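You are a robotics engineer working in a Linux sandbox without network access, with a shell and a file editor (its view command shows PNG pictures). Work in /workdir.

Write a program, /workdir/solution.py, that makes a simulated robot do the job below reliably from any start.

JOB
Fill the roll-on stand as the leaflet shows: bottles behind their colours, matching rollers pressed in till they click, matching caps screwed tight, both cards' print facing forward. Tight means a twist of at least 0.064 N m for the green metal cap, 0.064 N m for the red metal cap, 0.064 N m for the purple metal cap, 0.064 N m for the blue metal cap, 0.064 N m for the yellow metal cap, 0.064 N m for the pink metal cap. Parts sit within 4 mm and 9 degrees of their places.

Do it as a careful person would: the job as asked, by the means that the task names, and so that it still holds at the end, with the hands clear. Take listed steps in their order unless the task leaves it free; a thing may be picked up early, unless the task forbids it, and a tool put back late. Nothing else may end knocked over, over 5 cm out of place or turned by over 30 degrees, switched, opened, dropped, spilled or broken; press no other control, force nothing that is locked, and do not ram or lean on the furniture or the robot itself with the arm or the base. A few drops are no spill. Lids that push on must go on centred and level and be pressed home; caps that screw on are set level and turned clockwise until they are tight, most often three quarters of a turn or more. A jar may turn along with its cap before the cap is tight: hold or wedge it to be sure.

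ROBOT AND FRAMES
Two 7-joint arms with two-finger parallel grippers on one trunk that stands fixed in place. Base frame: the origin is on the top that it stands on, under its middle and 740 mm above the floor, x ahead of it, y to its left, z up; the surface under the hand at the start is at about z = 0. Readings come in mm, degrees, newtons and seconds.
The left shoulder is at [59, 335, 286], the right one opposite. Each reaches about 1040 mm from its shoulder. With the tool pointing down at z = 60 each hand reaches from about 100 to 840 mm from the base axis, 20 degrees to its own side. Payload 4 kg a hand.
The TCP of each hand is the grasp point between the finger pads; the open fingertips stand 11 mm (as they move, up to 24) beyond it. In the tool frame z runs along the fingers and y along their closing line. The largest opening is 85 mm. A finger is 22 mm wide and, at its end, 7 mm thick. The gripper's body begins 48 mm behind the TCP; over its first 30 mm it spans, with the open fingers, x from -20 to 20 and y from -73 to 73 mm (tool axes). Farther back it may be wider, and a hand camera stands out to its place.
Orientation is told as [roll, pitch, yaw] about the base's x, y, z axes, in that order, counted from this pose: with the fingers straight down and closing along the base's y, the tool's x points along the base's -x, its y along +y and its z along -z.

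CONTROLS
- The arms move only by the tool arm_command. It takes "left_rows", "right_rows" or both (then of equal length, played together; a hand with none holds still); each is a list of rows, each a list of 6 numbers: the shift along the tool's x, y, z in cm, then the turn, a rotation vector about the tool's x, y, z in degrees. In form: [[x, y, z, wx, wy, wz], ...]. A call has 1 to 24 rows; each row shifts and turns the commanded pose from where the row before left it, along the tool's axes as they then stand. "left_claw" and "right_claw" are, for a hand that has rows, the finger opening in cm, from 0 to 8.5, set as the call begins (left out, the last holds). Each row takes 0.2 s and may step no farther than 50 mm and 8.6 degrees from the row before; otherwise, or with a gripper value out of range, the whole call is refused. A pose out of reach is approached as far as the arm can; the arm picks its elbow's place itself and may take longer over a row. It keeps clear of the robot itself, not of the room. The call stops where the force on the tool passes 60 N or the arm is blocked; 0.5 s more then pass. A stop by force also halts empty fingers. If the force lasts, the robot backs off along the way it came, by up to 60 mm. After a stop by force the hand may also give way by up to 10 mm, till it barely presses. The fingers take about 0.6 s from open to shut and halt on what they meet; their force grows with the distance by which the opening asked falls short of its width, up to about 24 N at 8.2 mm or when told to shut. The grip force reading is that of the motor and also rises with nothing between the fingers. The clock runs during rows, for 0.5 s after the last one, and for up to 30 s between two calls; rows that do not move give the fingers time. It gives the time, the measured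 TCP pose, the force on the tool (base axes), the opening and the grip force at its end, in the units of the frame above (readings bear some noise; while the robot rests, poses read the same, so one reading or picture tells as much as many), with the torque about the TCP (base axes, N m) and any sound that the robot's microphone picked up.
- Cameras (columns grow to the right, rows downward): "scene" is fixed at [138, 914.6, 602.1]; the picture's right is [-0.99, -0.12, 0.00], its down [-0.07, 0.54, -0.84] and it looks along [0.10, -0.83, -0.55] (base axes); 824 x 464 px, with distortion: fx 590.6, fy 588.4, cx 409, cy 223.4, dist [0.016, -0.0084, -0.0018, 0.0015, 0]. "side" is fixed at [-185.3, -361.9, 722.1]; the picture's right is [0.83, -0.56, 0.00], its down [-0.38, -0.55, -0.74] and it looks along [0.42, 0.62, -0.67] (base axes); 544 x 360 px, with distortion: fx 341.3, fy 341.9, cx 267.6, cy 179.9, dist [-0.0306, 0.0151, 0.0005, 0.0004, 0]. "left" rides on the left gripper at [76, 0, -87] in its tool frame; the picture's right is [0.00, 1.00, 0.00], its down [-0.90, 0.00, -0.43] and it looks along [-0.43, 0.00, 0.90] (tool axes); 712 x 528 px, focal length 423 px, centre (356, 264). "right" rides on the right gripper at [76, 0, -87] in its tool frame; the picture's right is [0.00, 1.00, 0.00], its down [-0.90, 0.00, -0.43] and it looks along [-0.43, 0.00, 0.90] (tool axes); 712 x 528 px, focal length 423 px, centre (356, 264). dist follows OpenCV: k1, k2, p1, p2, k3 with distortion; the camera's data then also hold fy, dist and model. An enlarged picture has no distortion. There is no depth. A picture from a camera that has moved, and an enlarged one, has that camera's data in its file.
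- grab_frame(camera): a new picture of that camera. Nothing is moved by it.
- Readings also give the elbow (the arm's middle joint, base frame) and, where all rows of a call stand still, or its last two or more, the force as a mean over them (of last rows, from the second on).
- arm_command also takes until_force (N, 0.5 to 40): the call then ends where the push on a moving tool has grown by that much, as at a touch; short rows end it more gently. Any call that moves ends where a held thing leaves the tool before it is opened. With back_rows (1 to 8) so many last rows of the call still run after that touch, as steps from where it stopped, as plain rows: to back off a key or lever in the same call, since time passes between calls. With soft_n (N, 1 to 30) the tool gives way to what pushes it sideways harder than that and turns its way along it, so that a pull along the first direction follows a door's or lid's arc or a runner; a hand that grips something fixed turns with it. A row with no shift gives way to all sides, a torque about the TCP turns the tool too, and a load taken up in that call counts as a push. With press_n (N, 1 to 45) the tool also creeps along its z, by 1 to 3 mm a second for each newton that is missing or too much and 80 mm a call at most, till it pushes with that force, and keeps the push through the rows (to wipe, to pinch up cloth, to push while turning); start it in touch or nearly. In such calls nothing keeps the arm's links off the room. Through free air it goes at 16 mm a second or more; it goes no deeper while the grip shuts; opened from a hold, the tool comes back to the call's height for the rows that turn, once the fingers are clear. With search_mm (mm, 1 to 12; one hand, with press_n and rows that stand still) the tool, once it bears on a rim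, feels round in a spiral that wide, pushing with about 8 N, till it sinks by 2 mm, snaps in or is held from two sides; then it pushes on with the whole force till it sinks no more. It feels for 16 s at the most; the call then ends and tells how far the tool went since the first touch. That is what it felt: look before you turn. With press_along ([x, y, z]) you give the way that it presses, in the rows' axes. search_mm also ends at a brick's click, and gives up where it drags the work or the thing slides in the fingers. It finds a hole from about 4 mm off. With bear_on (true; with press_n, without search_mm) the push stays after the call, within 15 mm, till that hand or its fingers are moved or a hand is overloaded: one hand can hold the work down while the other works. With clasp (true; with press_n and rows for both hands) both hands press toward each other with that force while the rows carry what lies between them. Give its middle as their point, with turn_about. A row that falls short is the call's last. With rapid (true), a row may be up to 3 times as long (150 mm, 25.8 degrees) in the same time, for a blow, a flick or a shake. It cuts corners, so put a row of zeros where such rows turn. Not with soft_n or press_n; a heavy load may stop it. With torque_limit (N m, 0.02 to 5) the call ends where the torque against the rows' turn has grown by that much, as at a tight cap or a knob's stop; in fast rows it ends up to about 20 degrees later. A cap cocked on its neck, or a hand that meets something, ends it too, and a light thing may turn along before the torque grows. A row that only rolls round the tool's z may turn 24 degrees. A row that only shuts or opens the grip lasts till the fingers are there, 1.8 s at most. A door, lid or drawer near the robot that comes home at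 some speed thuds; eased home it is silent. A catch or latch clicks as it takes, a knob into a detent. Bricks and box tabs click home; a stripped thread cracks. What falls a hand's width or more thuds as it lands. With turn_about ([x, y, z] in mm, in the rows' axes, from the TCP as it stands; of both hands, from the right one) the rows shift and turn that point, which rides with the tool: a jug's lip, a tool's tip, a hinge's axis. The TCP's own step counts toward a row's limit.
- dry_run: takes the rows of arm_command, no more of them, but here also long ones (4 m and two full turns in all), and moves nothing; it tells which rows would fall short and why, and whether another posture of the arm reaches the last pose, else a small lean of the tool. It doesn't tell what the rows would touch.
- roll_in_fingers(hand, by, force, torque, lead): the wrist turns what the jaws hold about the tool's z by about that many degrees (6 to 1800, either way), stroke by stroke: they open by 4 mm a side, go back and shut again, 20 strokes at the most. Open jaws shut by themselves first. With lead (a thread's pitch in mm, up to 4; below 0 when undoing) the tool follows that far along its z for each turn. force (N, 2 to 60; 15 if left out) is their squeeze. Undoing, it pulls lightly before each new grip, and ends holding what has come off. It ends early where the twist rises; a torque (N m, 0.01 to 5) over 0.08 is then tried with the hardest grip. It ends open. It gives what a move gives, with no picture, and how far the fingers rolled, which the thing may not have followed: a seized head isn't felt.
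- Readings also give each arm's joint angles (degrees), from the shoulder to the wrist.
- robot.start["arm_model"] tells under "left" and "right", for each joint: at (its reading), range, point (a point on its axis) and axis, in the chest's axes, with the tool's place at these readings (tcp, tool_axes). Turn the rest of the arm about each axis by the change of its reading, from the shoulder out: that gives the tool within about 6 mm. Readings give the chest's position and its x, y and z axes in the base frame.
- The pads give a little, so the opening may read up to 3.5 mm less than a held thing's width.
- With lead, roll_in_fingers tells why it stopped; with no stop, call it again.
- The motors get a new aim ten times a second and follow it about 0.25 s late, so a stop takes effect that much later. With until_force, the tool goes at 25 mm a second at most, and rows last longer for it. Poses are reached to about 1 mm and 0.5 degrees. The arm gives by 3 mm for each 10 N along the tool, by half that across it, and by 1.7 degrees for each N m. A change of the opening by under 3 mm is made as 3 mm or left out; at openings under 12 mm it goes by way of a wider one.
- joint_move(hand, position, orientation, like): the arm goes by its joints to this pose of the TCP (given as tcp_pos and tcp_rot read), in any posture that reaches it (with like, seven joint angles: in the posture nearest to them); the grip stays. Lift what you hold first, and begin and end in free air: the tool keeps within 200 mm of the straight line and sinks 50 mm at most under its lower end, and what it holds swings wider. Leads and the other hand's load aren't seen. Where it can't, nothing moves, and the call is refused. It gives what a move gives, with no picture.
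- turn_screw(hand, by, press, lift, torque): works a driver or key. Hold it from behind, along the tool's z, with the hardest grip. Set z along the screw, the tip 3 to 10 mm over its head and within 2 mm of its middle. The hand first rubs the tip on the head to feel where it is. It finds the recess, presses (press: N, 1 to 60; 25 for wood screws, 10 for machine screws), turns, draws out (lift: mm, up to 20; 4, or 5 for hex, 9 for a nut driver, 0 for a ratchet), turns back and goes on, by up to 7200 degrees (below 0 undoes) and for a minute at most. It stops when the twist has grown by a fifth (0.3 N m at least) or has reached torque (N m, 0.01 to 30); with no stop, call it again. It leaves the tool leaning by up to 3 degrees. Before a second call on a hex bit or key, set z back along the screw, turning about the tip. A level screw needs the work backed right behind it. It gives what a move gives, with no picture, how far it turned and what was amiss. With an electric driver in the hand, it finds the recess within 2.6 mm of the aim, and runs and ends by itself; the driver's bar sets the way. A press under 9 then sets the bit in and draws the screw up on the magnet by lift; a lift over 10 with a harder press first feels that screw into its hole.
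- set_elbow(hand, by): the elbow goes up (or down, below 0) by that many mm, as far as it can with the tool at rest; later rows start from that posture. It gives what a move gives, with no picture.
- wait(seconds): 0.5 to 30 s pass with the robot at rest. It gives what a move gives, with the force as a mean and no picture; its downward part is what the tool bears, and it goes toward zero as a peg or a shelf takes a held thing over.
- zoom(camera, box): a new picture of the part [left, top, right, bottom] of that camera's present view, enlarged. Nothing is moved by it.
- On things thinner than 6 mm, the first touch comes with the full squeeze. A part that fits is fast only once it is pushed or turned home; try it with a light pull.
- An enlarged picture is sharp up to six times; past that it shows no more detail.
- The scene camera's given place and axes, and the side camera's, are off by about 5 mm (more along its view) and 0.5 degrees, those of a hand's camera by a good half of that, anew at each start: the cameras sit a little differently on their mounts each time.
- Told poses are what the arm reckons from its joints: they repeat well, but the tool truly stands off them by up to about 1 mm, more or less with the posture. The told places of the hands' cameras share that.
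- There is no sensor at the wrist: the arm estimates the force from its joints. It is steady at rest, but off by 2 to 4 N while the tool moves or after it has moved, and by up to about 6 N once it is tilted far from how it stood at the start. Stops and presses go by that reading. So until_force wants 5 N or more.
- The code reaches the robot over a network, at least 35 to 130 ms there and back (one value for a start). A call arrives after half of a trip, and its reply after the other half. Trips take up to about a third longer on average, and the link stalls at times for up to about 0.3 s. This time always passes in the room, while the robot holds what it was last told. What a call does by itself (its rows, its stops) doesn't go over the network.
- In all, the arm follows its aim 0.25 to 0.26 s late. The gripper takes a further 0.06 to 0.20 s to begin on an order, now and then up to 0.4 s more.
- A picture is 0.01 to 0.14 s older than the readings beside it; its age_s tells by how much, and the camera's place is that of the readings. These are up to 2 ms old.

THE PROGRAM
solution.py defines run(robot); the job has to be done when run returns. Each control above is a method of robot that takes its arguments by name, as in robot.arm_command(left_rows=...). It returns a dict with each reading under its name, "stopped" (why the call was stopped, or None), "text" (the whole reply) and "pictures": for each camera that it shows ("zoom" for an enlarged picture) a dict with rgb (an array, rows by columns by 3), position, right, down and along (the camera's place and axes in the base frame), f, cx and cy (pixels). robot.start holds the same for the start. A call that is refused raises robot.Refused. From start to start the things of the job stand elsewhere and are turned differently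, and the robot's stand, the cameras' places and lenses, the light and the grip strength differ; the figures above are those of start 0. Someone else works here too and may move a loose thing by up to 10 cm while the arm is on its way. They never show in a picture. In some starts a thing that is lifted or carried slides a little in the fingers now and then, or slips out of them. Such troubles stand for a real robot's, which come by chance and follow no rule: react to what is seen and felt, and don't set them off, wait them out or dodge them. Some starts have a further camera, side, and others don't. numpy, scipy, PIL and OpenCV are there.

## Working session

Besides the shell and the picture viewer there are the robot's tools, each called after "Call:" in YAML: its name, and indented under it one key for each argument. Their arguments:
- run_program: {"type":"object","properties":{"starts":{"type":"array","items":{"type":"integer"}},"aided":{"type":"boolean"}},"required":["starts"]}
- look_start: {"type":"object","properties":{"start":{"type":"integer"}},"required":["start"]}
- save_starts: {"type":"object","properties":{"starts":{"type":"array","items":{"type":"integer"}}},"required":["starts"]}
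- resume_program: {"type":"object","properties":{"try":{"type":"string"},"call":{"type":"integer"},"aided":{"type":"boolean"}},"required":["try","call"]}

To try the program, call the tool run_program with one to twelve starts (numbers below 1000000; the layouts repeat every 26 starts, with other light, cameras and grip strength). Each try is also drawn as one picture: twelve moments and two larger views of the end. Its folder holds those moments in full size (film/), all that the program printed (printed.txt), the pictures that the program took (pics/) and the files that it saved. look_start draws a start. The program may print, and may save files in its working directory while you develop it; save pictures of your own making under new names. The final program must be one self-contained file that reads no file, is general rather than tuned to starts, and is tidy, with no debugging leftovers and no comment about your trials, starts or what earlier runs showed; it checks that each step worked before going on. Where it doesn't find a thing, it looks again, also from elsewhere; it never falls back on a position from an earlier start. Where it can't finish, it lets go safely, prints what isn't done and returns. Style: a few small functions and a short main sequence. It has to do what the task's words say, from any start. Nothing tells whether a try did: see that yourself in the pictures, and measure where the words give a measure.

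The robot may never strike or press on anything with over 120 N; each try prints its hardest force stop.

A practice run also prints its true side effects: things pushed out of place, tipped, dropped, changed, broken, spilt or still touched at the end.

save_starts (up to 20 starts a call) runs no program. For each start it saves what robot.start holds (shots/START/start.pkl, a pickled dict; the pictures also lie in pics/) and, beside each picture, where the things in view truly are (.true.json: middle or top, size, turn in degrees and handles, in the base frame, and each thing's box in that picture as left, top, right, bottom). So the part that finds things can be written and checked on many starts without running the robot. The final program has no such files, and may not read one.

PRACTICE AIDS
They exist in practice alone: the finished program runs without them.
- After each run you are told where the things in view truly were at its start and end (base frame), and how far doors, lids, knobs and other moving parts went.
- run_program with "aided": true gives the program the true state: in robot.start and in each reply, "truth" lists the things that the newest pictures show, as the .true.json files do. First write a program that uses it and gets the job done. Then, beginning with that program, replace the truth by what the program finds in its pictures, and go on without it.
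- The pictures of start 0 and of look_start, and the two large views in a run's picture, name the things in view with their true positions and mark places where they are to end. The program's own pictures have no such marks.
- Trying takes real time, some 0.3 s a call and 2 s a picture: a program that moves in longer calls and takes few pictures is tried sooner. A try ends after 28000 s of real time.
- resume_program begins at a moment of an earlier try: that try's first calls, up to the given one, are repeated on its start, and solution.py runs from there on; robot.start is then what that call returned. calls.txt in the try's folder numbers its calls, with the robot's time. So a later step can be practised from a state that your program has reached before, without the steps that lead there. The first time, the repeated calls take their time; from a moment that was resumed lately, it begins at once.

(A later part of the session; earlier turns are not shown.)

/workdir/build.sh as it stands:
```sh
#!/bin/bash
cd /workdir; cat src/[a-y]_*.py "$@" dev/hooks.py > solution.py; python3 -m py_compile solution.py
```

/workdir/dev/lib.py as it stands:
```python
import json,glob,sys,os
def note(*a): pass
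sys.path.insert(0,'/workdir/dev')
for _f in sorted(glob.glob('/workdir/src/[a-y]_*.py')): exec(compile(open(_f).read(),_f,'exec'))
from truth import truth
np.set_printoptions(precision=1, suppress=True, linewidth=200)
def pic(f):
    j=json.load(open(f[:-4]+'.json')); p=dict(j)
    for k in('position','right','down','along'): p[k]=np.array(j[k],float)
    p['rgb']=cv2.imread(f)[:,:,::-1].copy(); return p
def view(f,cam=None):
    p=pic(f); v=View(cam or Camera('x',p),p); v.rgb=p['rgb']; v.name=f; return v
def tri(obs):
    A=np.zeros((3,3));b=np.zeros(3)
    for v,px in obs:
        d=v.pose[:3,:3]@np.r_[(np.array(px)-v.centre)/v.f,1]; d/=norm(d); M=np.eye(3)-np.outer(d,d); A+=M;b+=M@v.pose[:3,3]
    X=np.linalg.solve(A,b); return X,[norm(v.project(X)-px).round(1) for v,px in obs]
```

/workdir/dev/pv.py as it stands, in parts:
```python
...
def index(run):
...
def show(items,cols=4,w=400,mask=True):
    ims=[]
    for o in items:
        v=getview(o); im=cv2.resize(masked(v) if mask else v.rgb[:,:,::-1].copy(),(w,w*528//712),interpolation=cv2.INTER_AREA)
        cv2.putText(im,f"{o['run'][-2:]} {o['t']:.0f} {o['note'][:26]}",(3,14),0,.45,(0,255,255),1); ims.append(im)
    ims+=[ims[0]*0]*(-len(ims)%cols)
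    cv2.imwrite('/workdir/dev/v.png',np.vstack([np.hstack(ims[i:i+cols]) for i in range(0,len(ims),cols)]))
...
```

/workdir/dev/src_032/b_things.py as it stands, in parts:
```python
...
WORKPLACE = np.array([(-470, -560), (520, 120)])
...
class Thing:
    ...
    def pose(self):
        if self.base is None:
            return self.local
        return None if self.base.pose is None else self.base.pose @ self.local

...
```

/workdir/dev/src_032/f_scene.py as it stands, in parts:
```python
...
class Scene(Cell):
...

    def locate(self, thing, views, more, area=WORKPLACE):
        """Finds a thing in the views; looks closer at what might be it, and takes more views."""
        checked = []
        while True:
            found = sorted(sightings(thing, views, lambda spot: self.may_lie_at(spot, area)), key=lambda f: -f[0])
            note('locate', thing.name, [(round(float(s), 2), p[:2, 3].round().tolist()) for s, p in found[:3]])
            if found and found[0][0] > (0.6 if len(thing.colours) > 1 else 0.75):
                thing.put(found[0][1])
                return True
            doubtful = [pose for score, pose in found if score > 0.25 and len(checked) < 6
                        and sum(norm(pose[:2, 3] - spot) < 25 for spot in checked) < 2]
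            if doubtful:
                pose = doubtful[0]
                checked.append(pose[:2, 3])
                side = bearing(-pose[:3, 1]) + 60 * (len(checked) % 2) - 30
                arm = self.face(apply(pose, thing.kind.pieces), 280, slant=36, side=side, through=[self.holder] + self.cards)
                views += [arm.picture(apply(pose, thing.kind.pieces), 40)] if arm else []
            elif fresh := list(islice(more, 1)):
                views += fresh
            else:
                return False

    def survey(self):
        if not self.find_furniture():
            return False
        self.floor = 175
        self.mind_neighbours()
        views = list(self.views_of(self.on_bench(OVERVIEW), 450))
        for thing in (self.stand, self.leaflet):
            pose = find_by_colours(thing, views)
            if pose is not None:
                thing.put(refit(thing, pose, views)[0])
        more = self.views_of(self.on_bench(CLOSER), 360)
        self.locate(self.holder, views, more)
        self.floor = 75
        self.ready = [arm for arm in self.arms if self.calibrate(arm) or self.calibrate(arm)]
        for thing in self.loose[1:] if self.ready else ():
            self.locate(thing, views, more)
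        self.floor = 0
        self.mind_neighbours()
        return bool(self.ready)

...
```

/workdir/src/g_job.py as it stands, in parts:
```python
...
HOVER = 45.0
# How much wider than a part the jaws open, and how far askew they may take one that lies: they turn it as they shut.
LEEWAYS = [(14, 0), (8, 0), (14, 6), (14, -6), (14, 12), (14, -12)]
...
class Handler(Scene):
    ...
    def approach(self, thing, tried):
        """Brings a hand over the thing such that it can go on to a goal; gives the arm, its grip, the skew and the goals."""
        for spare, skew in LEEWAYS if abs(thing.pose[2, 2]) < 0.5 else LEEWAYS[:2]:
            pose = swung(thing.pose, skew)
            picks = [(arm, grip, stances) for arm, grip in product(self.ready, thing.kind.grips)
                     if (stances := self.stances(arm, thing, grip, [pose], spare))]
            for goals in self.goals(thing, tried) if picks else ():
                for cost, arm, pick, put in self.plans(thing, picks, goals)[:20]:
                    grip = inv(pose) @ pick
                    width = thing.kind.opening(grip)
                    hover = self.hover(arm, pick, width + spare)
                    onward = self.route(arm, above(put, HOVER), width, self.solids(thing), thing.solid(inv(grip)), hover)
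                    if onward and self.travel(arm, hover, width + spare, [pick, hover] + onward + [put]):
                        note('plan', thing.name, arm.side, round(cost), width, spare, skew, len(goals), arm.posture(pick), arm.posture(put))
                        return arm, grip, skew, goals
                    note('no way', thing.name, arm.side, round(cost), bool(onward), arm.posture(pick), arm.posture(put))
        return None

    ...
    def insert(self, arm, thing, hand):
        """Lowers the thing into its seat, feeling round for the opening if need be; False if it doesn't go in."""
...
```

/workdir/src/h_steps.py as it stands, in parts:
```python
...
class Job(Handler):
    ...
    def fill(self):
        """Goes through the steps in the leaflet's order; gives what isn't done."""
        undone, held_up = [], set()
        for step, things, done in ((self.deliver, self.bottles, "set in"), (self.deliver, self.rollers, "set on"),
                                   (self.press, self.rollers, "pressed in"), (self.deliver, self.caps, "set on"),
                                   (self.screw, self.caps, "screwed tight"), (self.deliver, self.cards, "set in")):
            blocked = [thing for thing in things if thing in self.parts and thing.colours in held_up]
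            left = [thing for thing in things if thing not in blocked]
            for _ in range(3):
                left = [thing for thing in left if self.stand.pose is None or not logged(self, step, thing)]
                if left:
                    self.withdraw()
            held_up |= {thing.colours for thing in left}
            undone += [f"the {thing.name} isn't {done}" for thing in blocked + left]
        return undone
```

```bash
cd /workdir; cat > /tmp/e2.py <<'EOF'
import sys; sys.path.insert(0,'dev'); from ed import *
sub('src/g_job.py',("LEEWAYS if abs(thing.pose[2, 2]) < 0.5 else LEEWAYS[:2]","LEEWAYS if thing in self.parts else LEEWAYS[:2]"),
("and how far askew they may take one that lies: they turn it as they shut.","and how far askew they may take it: they turn it as they shut."))
sub('src/h_steps.py',("        undone, held_up = [], set()\n","        undone, held_up = [], set()\n        self.bottles.sort(key=lambda bottle: norm(bottle.last_seen - self.stand.last_seen))\n"))
EOF
python3 /tmp/e2.py; ./build.sh; grep -n 'holder' runs/032_start35/log.txt | cut -c1-170; grep -c 'locate card holder' runs/03[0-2]*/log.txt | tr '\n' ' '; cat runs/032_start35/printed.txt | tail -5; cd dev; export OMP_NUM_THREADS=1; (timeout 400 python3 mock.py 21 > /tmp/m1.txt 2>&1 &)
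```

```text
35:   # locate card holder [(0.24, [506.0, -150.0]), (0.04, [116.0, -260.0])]
42:   # locate card holder [(0.45, [505.0, -148.0]), (0.04, [116.0, -260.0])]
46:   # locate card holder [(0.41, [506.0, -147.0]), (0.04, [116.0, -260.0])]
50:   # locate card holder [(0.49, [506.0, -147.0]), (0.04, [116.0, -260.0])]
57:   # locate card holder [(0.49, [506.0, -147.0]), (0.04, [116.0, -260.0])]
64:   # locate card holder [(0.47, [506.0, -147.0]), (0.07, [542.0, -129.0]), (0.04, [116.0, -260.0])]
71:   # locate card holder [(0.47, [506.0, -147.0]), (0.07, [542.0, -129.0]), (0.04, [116.0, -260.0])]
78:   # locate card holder [(0.47, [506.0, -147.0]), (0.07, [542.0, -129.0]), (0.04, [116.0, -260.0])]
86:   # locate card holder [(0.47, [506.0, -147.0]), (0.07, [542.0, -129.0]), (0.04, [116.0, -260.0])]
93:   # locate card holder [(0.47, [506.0, -147.0]), (0.07, [542.0, -129.0]), (0.04, [116.0, -260.0])]
100:   # locate card holder [(0.47, [506.0, -147.0]), (0.07, [542.0, -129.0]), (0.04, [116.0, -260.0])]
107:   # locate card holder [(0.47, [506.0, -147.0]), (0.07, [542.0, -129.0]), (0.04, [116.0, -260.0])]
114:   # locate card holder [(0.47, [506.0, -147.0]), (0.07, [542.0, -129.0]), (0.04, [116.0, -260.0])]
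122:   # locate card holder [(0.47, [506.0, -147.0]), (0.07, [542.0, -129.0]), (0.04, [116.0, -260.0])]
129:   # locate card holder [(0.47, [506.0, -147.0]), (0.07, [542.0, -129.0]), (0.04, [116.0, -260.0])]
136:   # locate card holder [(0.47, [506.0, -147.0]), (0.07, [542.0, -129.0]), (0.04, [116.0, -260.0])]
143:   # locate card holder [(0.47, [506.0, -147.0]), (0.07, [542.0, -129.0]), (0.04, [116.0, -260.0])]
150:   # locate card holder [(0.47, [506.0, -147.0]), (0.07, [542.0, -129.0]), (0.04, [116.0, -260.0])]
158:   # locate card holder [(0.47, [506.0, -147.0]), (0.07, [542.0, -129.0]), (0.04, [116.0, -260.0])]
165:   # locate card holder [(0.47, [506.0, -147.0]), (0.07, [542.0, -129.0]), (0.04, [116.0, -260.0])]
172:   # locate card holder [(0.47, [506.0, -147.0]), (0.07, [542.0, -129.0]), (0.04, [116.0, -260.0])]
1734:   # locate card holder []
1741:   # locate card holder []
1748:   # locate card holder []
1755:   # locate card holder []
1762:   # locate card holder []
1769:   # locate card holder [(0.48, [508.0, -145.0])]
1773:   # locate card holder [(0.85, [508.0, -146.0])]
1777:   # check card holder [ 508.9 -146.4   -0.2] [ 0.7 -0.5 -0.1] [ 0.   0.  -0.2] 0.81
1786:   # check card holder [ 508.5 -145.7   -0.3] [-0.4  0.7 -0.2] [ 0.   0.  -0.7] 0.9
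1820:   # check card holder [ 508.  -146.5   -0.1] [-0.5 -0.8 -0. ] [ 0.   0.  -0.5] 1.0
1827:   # check card holder [ 508.1 -146.7   -0.3] [ 0.1 -0.1 -0.2] [0. 0. 1.] 0.9
runs/030_start11/log.txt:3 runs/030_start12/log.txt:2 runs/030_start13/log.txt:2 runs/030_start14/log.txt:3 runs/030_start15/log.txt:2 runs/030_start17/log.txt:2 runs/030_start18/log.txt:29 runs/030_start19/log.txt:2 runs/030_start20/log.txt:1 runs/030_start21/log.txt:2 runs/030_start22/log.txt:2 runs/030_start8/log.txt:1 runs/031_start10/log.txt:1 runs/031_start17/log.txt:2 runs/031_start21/log.txt:2 runs/031_start23/log.txt:2 runs/031_start24/log.txt:2 runs/031_start25/log.txt:4 runs/032_start27/log.txt:1 runs/032_start28/log.txt:2 runs/032_start29/log.txt:1 runs/032_start30/log.txt:1 runs/032_start31/log.txt:1 runs/032_start33/log.txt:2 runs/032_start35/log.txt:28 runs/032_start36/log.txt:21 runs/032_start42/log.txt:2 runs/032_start43/log.txt:2 runs/032_start47/log.txt:6 runs/032_start49/log.txt:2 real 1865 cpu 125
```

View /workdir/runs/032_start35/film.png

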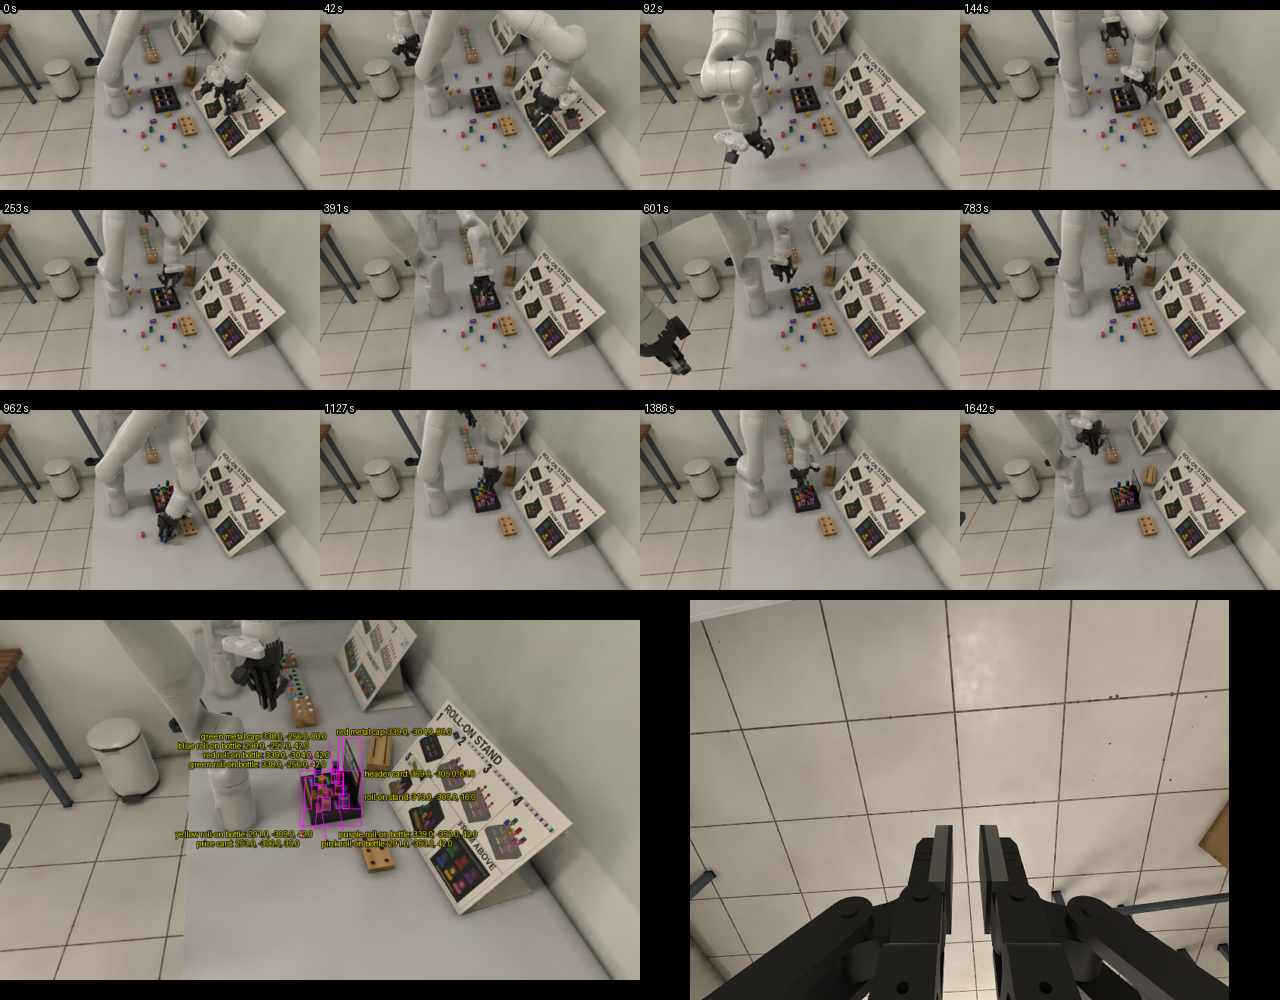

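```bash
cd /workdir; sed -n 35,51p runs/032_start35/log.txt | cut -c1-150; ls runs/032_start35/pics | sed -n 1,120p | grep png | tr '\n' ' '; grep 'locate card holder' runs/032_start36/log.txt runs/030_start18/log.txt runs/032_start47/log.txt | cut -c1-140 | awk 'NR%4==1'; cat dev/pv.py
```

```text
   # locate card holder [(0.24, [506.0, -150.0]), (0.04, [116.0, -260.0])]
[20.0] dry_r l every row is in reach
[23.6] arm_c l n10 p[ 253.2 -202.7  224.9] r[0. 0. 0.] F-1.6 w85.1 J[ 66.  39.  -7.  66.   5.  75. 107.]  
[23.6] zoom {'camera': 'left', 'box': [0, 0, 356, 264]}
[23.6] zoom {'camera': 'left', 'box': [356, 0, 712, 264]}
[23.6] zoom {'camera': 'left', 'box': [0, 264, 356, 528]}
[23.6] zoom {'camera': 'left', 'box': [356, 264, 712, 528]}
   # locate card holder [(0.45, [505.0, -148.0]), (0.04, [116.0, -260.0])]
[23.6] dry_r l every row is in reach
[26.2] arm_c l n6 p[ 435.7 -144.4  204.2] r[ -0. -22.   0.] F-2.6 w85.1 J[ 63.  37.   4.  78.  20.  56. 110.]  
[26.2] zoom {'camera': 'left', 'box': [154, 17, 552, 312]}
   # locate card holder [(0.41, [506.0, -147.0]), (0.04, [116.0, -260.0])]
[26.2] dry_r l every row is in reach
[27.7] arm_c l n2 p[ 436.2 -144.8  204. ] r[  0. -22.  -0.] F-3.0 w85.1 J[ 64.  37.   4.  77.  20.  56. 110.]  
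[27.7] zoom {'camera': 'left', 'box': [150, 15, 552, 313]}
   # locate card holder [(0.49, [506.0, -147.0]), (0.04, [116.0, -260.0])]
[27.7] dry_r l every row is in reach
000_left.png 000_right.png 000_scene.png 000_side.png 008_zoom.png 009_zoom.png 010_zoom.png 011_zoom.png 014_zoom.png 015_zoom.png 017_zoom.png 018_zoom.png 021_zoom.png 022_zoom.png 024_zoom.png 025_zoom.png 028_zoom.png 029_zoom.png 030_zoom.png 031_zoom.png 034_zoom.png 035_zoom.png 036_zoom.png 037_zoom.png 041_zoom.png 042_zoom.png 043_zoom.png 044_zoom.png 048_zoom.png 051_zoom.png 055_zoom.png 056_zoom.png 057_zoom.png 058_zoom.png 061_zoom.png 062_zoom.png 063_zoom.png 064_zoom.png 068_zoom.png 069_zoom.png 070_zoom.png 071_zoom.png 075_zoom.png 076_zoom.png 077_zoom.png 078_zoom.png 083_zoom.png 084_zoom.png 085_zoom.png 086_zoom.png 090_zoom.png 091_zoom.png 092_zoom.png 093_zoom.png 096_zoom.png 097_zoom.png 098_zoom.png 099_zoom.png 1010_zoom.png 1013_zoom.png runs/032_start36/log.txt:   # locate card holder [(0.42, [447.0, -226.0]), (0.12, [486.0, -215.0]), (0.03, [168.0, -221.0])]
runs/032_start36/log.txt:   # locate card holder [(0.54, [450.0, -225.0]), (0.18, [488.0, -215.0]), (0.1, [405.0, -223.0])]
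runs/032_start36/log.txt:   # locate card holder [(0.47, [447.0, -225.0]), (0.19, [480.0, -217.0]), (0.07, [467.0, -217.0])]
runs/032_start36/log.txt:   # locate card holder [(0.47, [447.0, -225.0]), (0.19, [480.0, -217.0]), (0.07, [467.0, -217.0])]
runs/032_start36/log.txt:   # locate card holder [(0.47, [447.0, -225.0]), (0.19, [480.0, -217.0]), (0.07, [467.0, -217.0])]
runs/032_start36/log.txt:   # locate card holder [(0.64, [446.0, -225.0]), (0.19, [480.0, -217.0]), (0.07, [467.0, -217.0])]
runs/030_start18/log.txt:   # locate card holder [(0.49, [423.0, 301.0]), (0.08, [450.0, 310.0]), (0.03, [289.0, 208.0])]
runs/030_start18/log.txt:   # locate card holder [(0.57, [424.0, 301.0]), (0.08, [450.0, 310.0]), (0.08, [472.0, 295.0])]
runs/030_start18/log.txt:   # locate card holder [(0.57, [424.0, 301.0]), (0.08, [450.0, 310.0]), (0.08, [472.0, 295.0])]
runs/030_start18/log.txt:   # locate card holder [(0.57, [424.0, 301.0]), (0.08, [450.0, 310.0]), (0.08, [472.0, 295.0])]
runs/030_start18/log.txt:   # locate card holder [(0.57, [424.0, 301.0]), (0.08, [450.0, 310.0]), (0.08, [472.0, 295.0])]
runs/030_start18/log.txt:   # locate card holder []
runs/030_start18/log.txt:   # locate card holder [(0.28, [420.0, 307.0]), (0.08, [472.0, 320.0])]
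runs/032_start47/log.txt:   # locate card holder [(0.39, [310.0, -262.0]), (0.04, [161.0, -368.0])]
"""pictures of a run, each with the note that follows it"""
from runlib import *
def index(run):
    run=f'/workdir/runs/{run}'; out=[]; step=''; call=0
    for l in open(run+'/log.txt'):
        if l.startswith('   #'):
            w=l[5:].strip()
            if w.startswith('====='): step=w[6:]
            elif w.startswith('call'): call=int(w.split()[1])
            elif out and not out[-1]['note']: out[-1]['note']=w
        elif (m:=re.search(r"\[([\d.]+)\] zoom \{'camera': '(\w+)'",l)): out.append(dict(t=float(m[1]),side=m[2],note='',step=step,call=call,run=run))
    fs=sorted((f for f in glob.glob(run+'/pics/*zoom*.png')),key=lambda f:int(os.path.basename(f).split('_')[0]))
    assert len(fs)>=len(out),(len(fs),len(out))
    for o,f in zip(out,fs): o['f']=f
    return out
_C={}
def getview(o):
    run=o['run']
    if (run,o['side']) not in _C:
        F=pickle.load(open(run+'/found.pkl','rb')); S=pickle.load(open(run+'/start.pkl','rb')); c=Camera(o['side'],S['pictures'][o['side']]); c.offset=F['off'][o['side']]; _C[run,o['side']]=c,F['slip'][o['side']]
    c,slip=_C[run,o['side']]; p=pic(o['f']); v=View(c,p,slip); v.rgb=p['rgb']; return v
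def state(o): return pickle.load(open(f"{o['run']}/state{o['call']}.pkl",'rb'))
def show(items,cols=4,w=400,mask=True):
    ims=[]
    for o in items:
        v=getview(o); im=cv2.resize(masked(v) if mask else v.rgb[:,:,::-1].copy(),(w,w*528//712),interpolation=cv2.INTER_AREA)
        cv2.putText(im,f"{o['run'][-2:]} {o['t']:.0f} {o['note'][:26]}",(3,14),0,.45,(0,255,255),1); ims.append(im)
    ims+=[ims[0]*0]*(-len(ims)%cols)
    cv2.imwrite('/workdir/dev/v.png',np.vstack([np.hstack(ims[i:i+cols]) for i in range(0,len(ims),cols)]))
def at(run,t,word=''):
    return min((o for o in index(run) if word in o['note']),key=lambda o:abs(o['t']-t))
```

```bash
cd /workdir/dev; export OMP_NUM_THREADS=1; cat > w6.py <<'EOF'
from pv import *
it=[]
for run in ('032_start35','032_start36','030_start18'):
    I=[o for o in index(run) if 'locate card holder' in o['note']]
    it+=I[1:4] if run!='032_start36' else I[0:3]
show(it,3,420)
EOF
python3 w6.py; cat /tmp/m1.txt
```

```text
17 bad [] t 1004 worst 26 plans 27 noway 2 dry 0 limit 0 raises 20 cpu 86
```

View /workdir/dev/v.png

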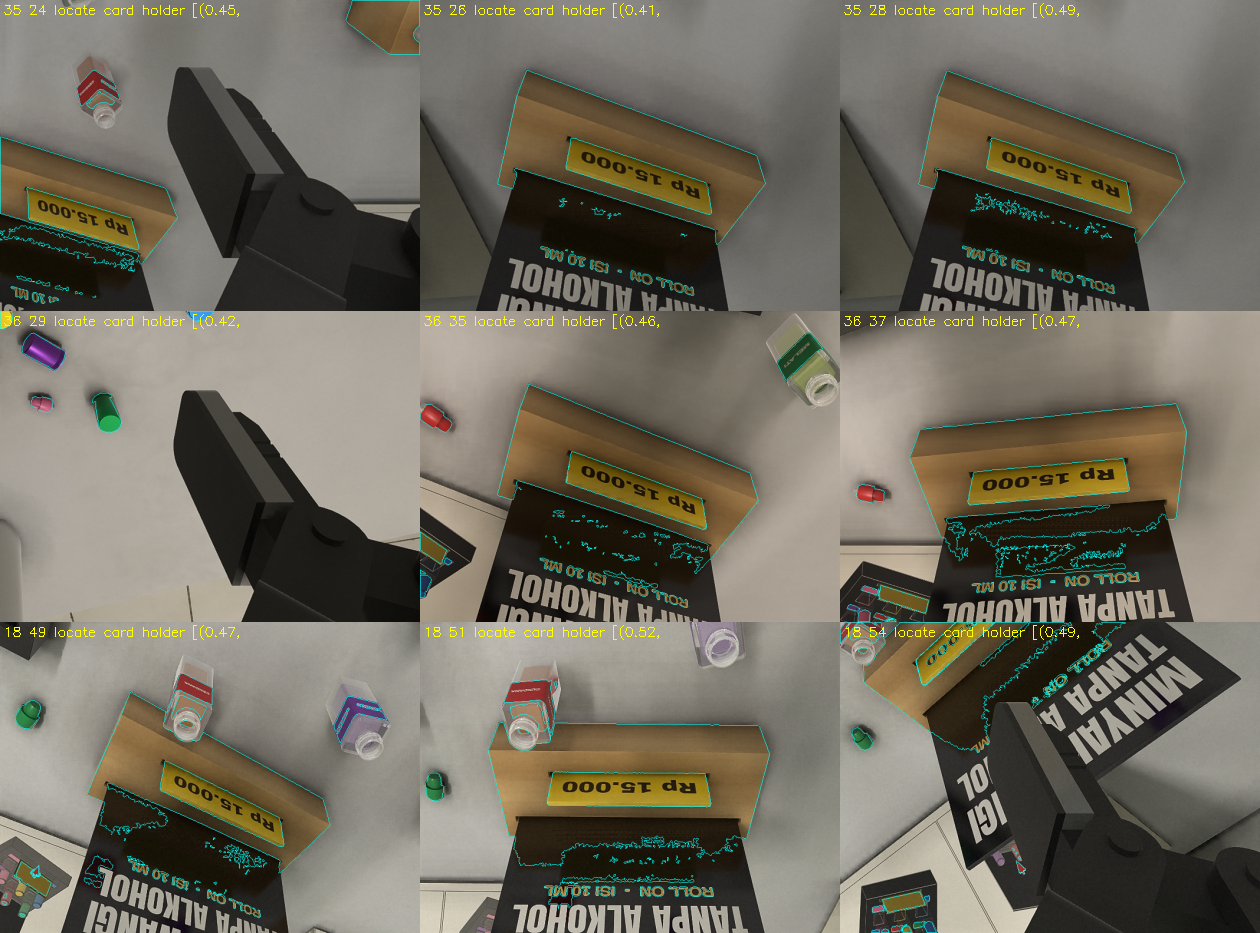

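```bash
cd /workdir; cat > /tmp/e2.py <<'EOF'
import sys; sys.path.insert(0,'dev'); from ed import *
sub('src/f_scene.py',("def locate(self, thing, views, more, area=WORKPLACE):","def locate(self, thing, views, more, area=WORKPLACE, leniency=0.0):"),
("found[0][0] > (0.6 if len(thing.colours) > 1 else 0.75)","found[0][0] + leniency > (0.6 if thing is self.holder else 0.75)"),
("        self.locate(self.holder, views, more)\n","        self.locate(self.holder, views, more, leniency=0.2)\n"),
("for thing in self.loose[1:] if self.ready","for thing in self.loose if self.ready"))
EOF
python3 /tmp/e2.py; ./build.sh; sleep 45; cat /tmp/m1.txt; cd dev; export OMP_NUM_THREADS=1; (nice timeout 2400 python3 mock.py 0 1 2 3 4 5 6 7 8 10 11 12 13 14 15 16 18 19 20 22 23 24 25 > /tmp/m2.txt 2>&1 &)
```

```text
21 bad [] t 1026 worst 20 plans 26 noway 0 dry 0 limit 0 raises 21 cpu 63
17 bad [] t 1004 worst 26 plans 27 noway 2 dry 0 limit 0 raises 20 cpu 86
```

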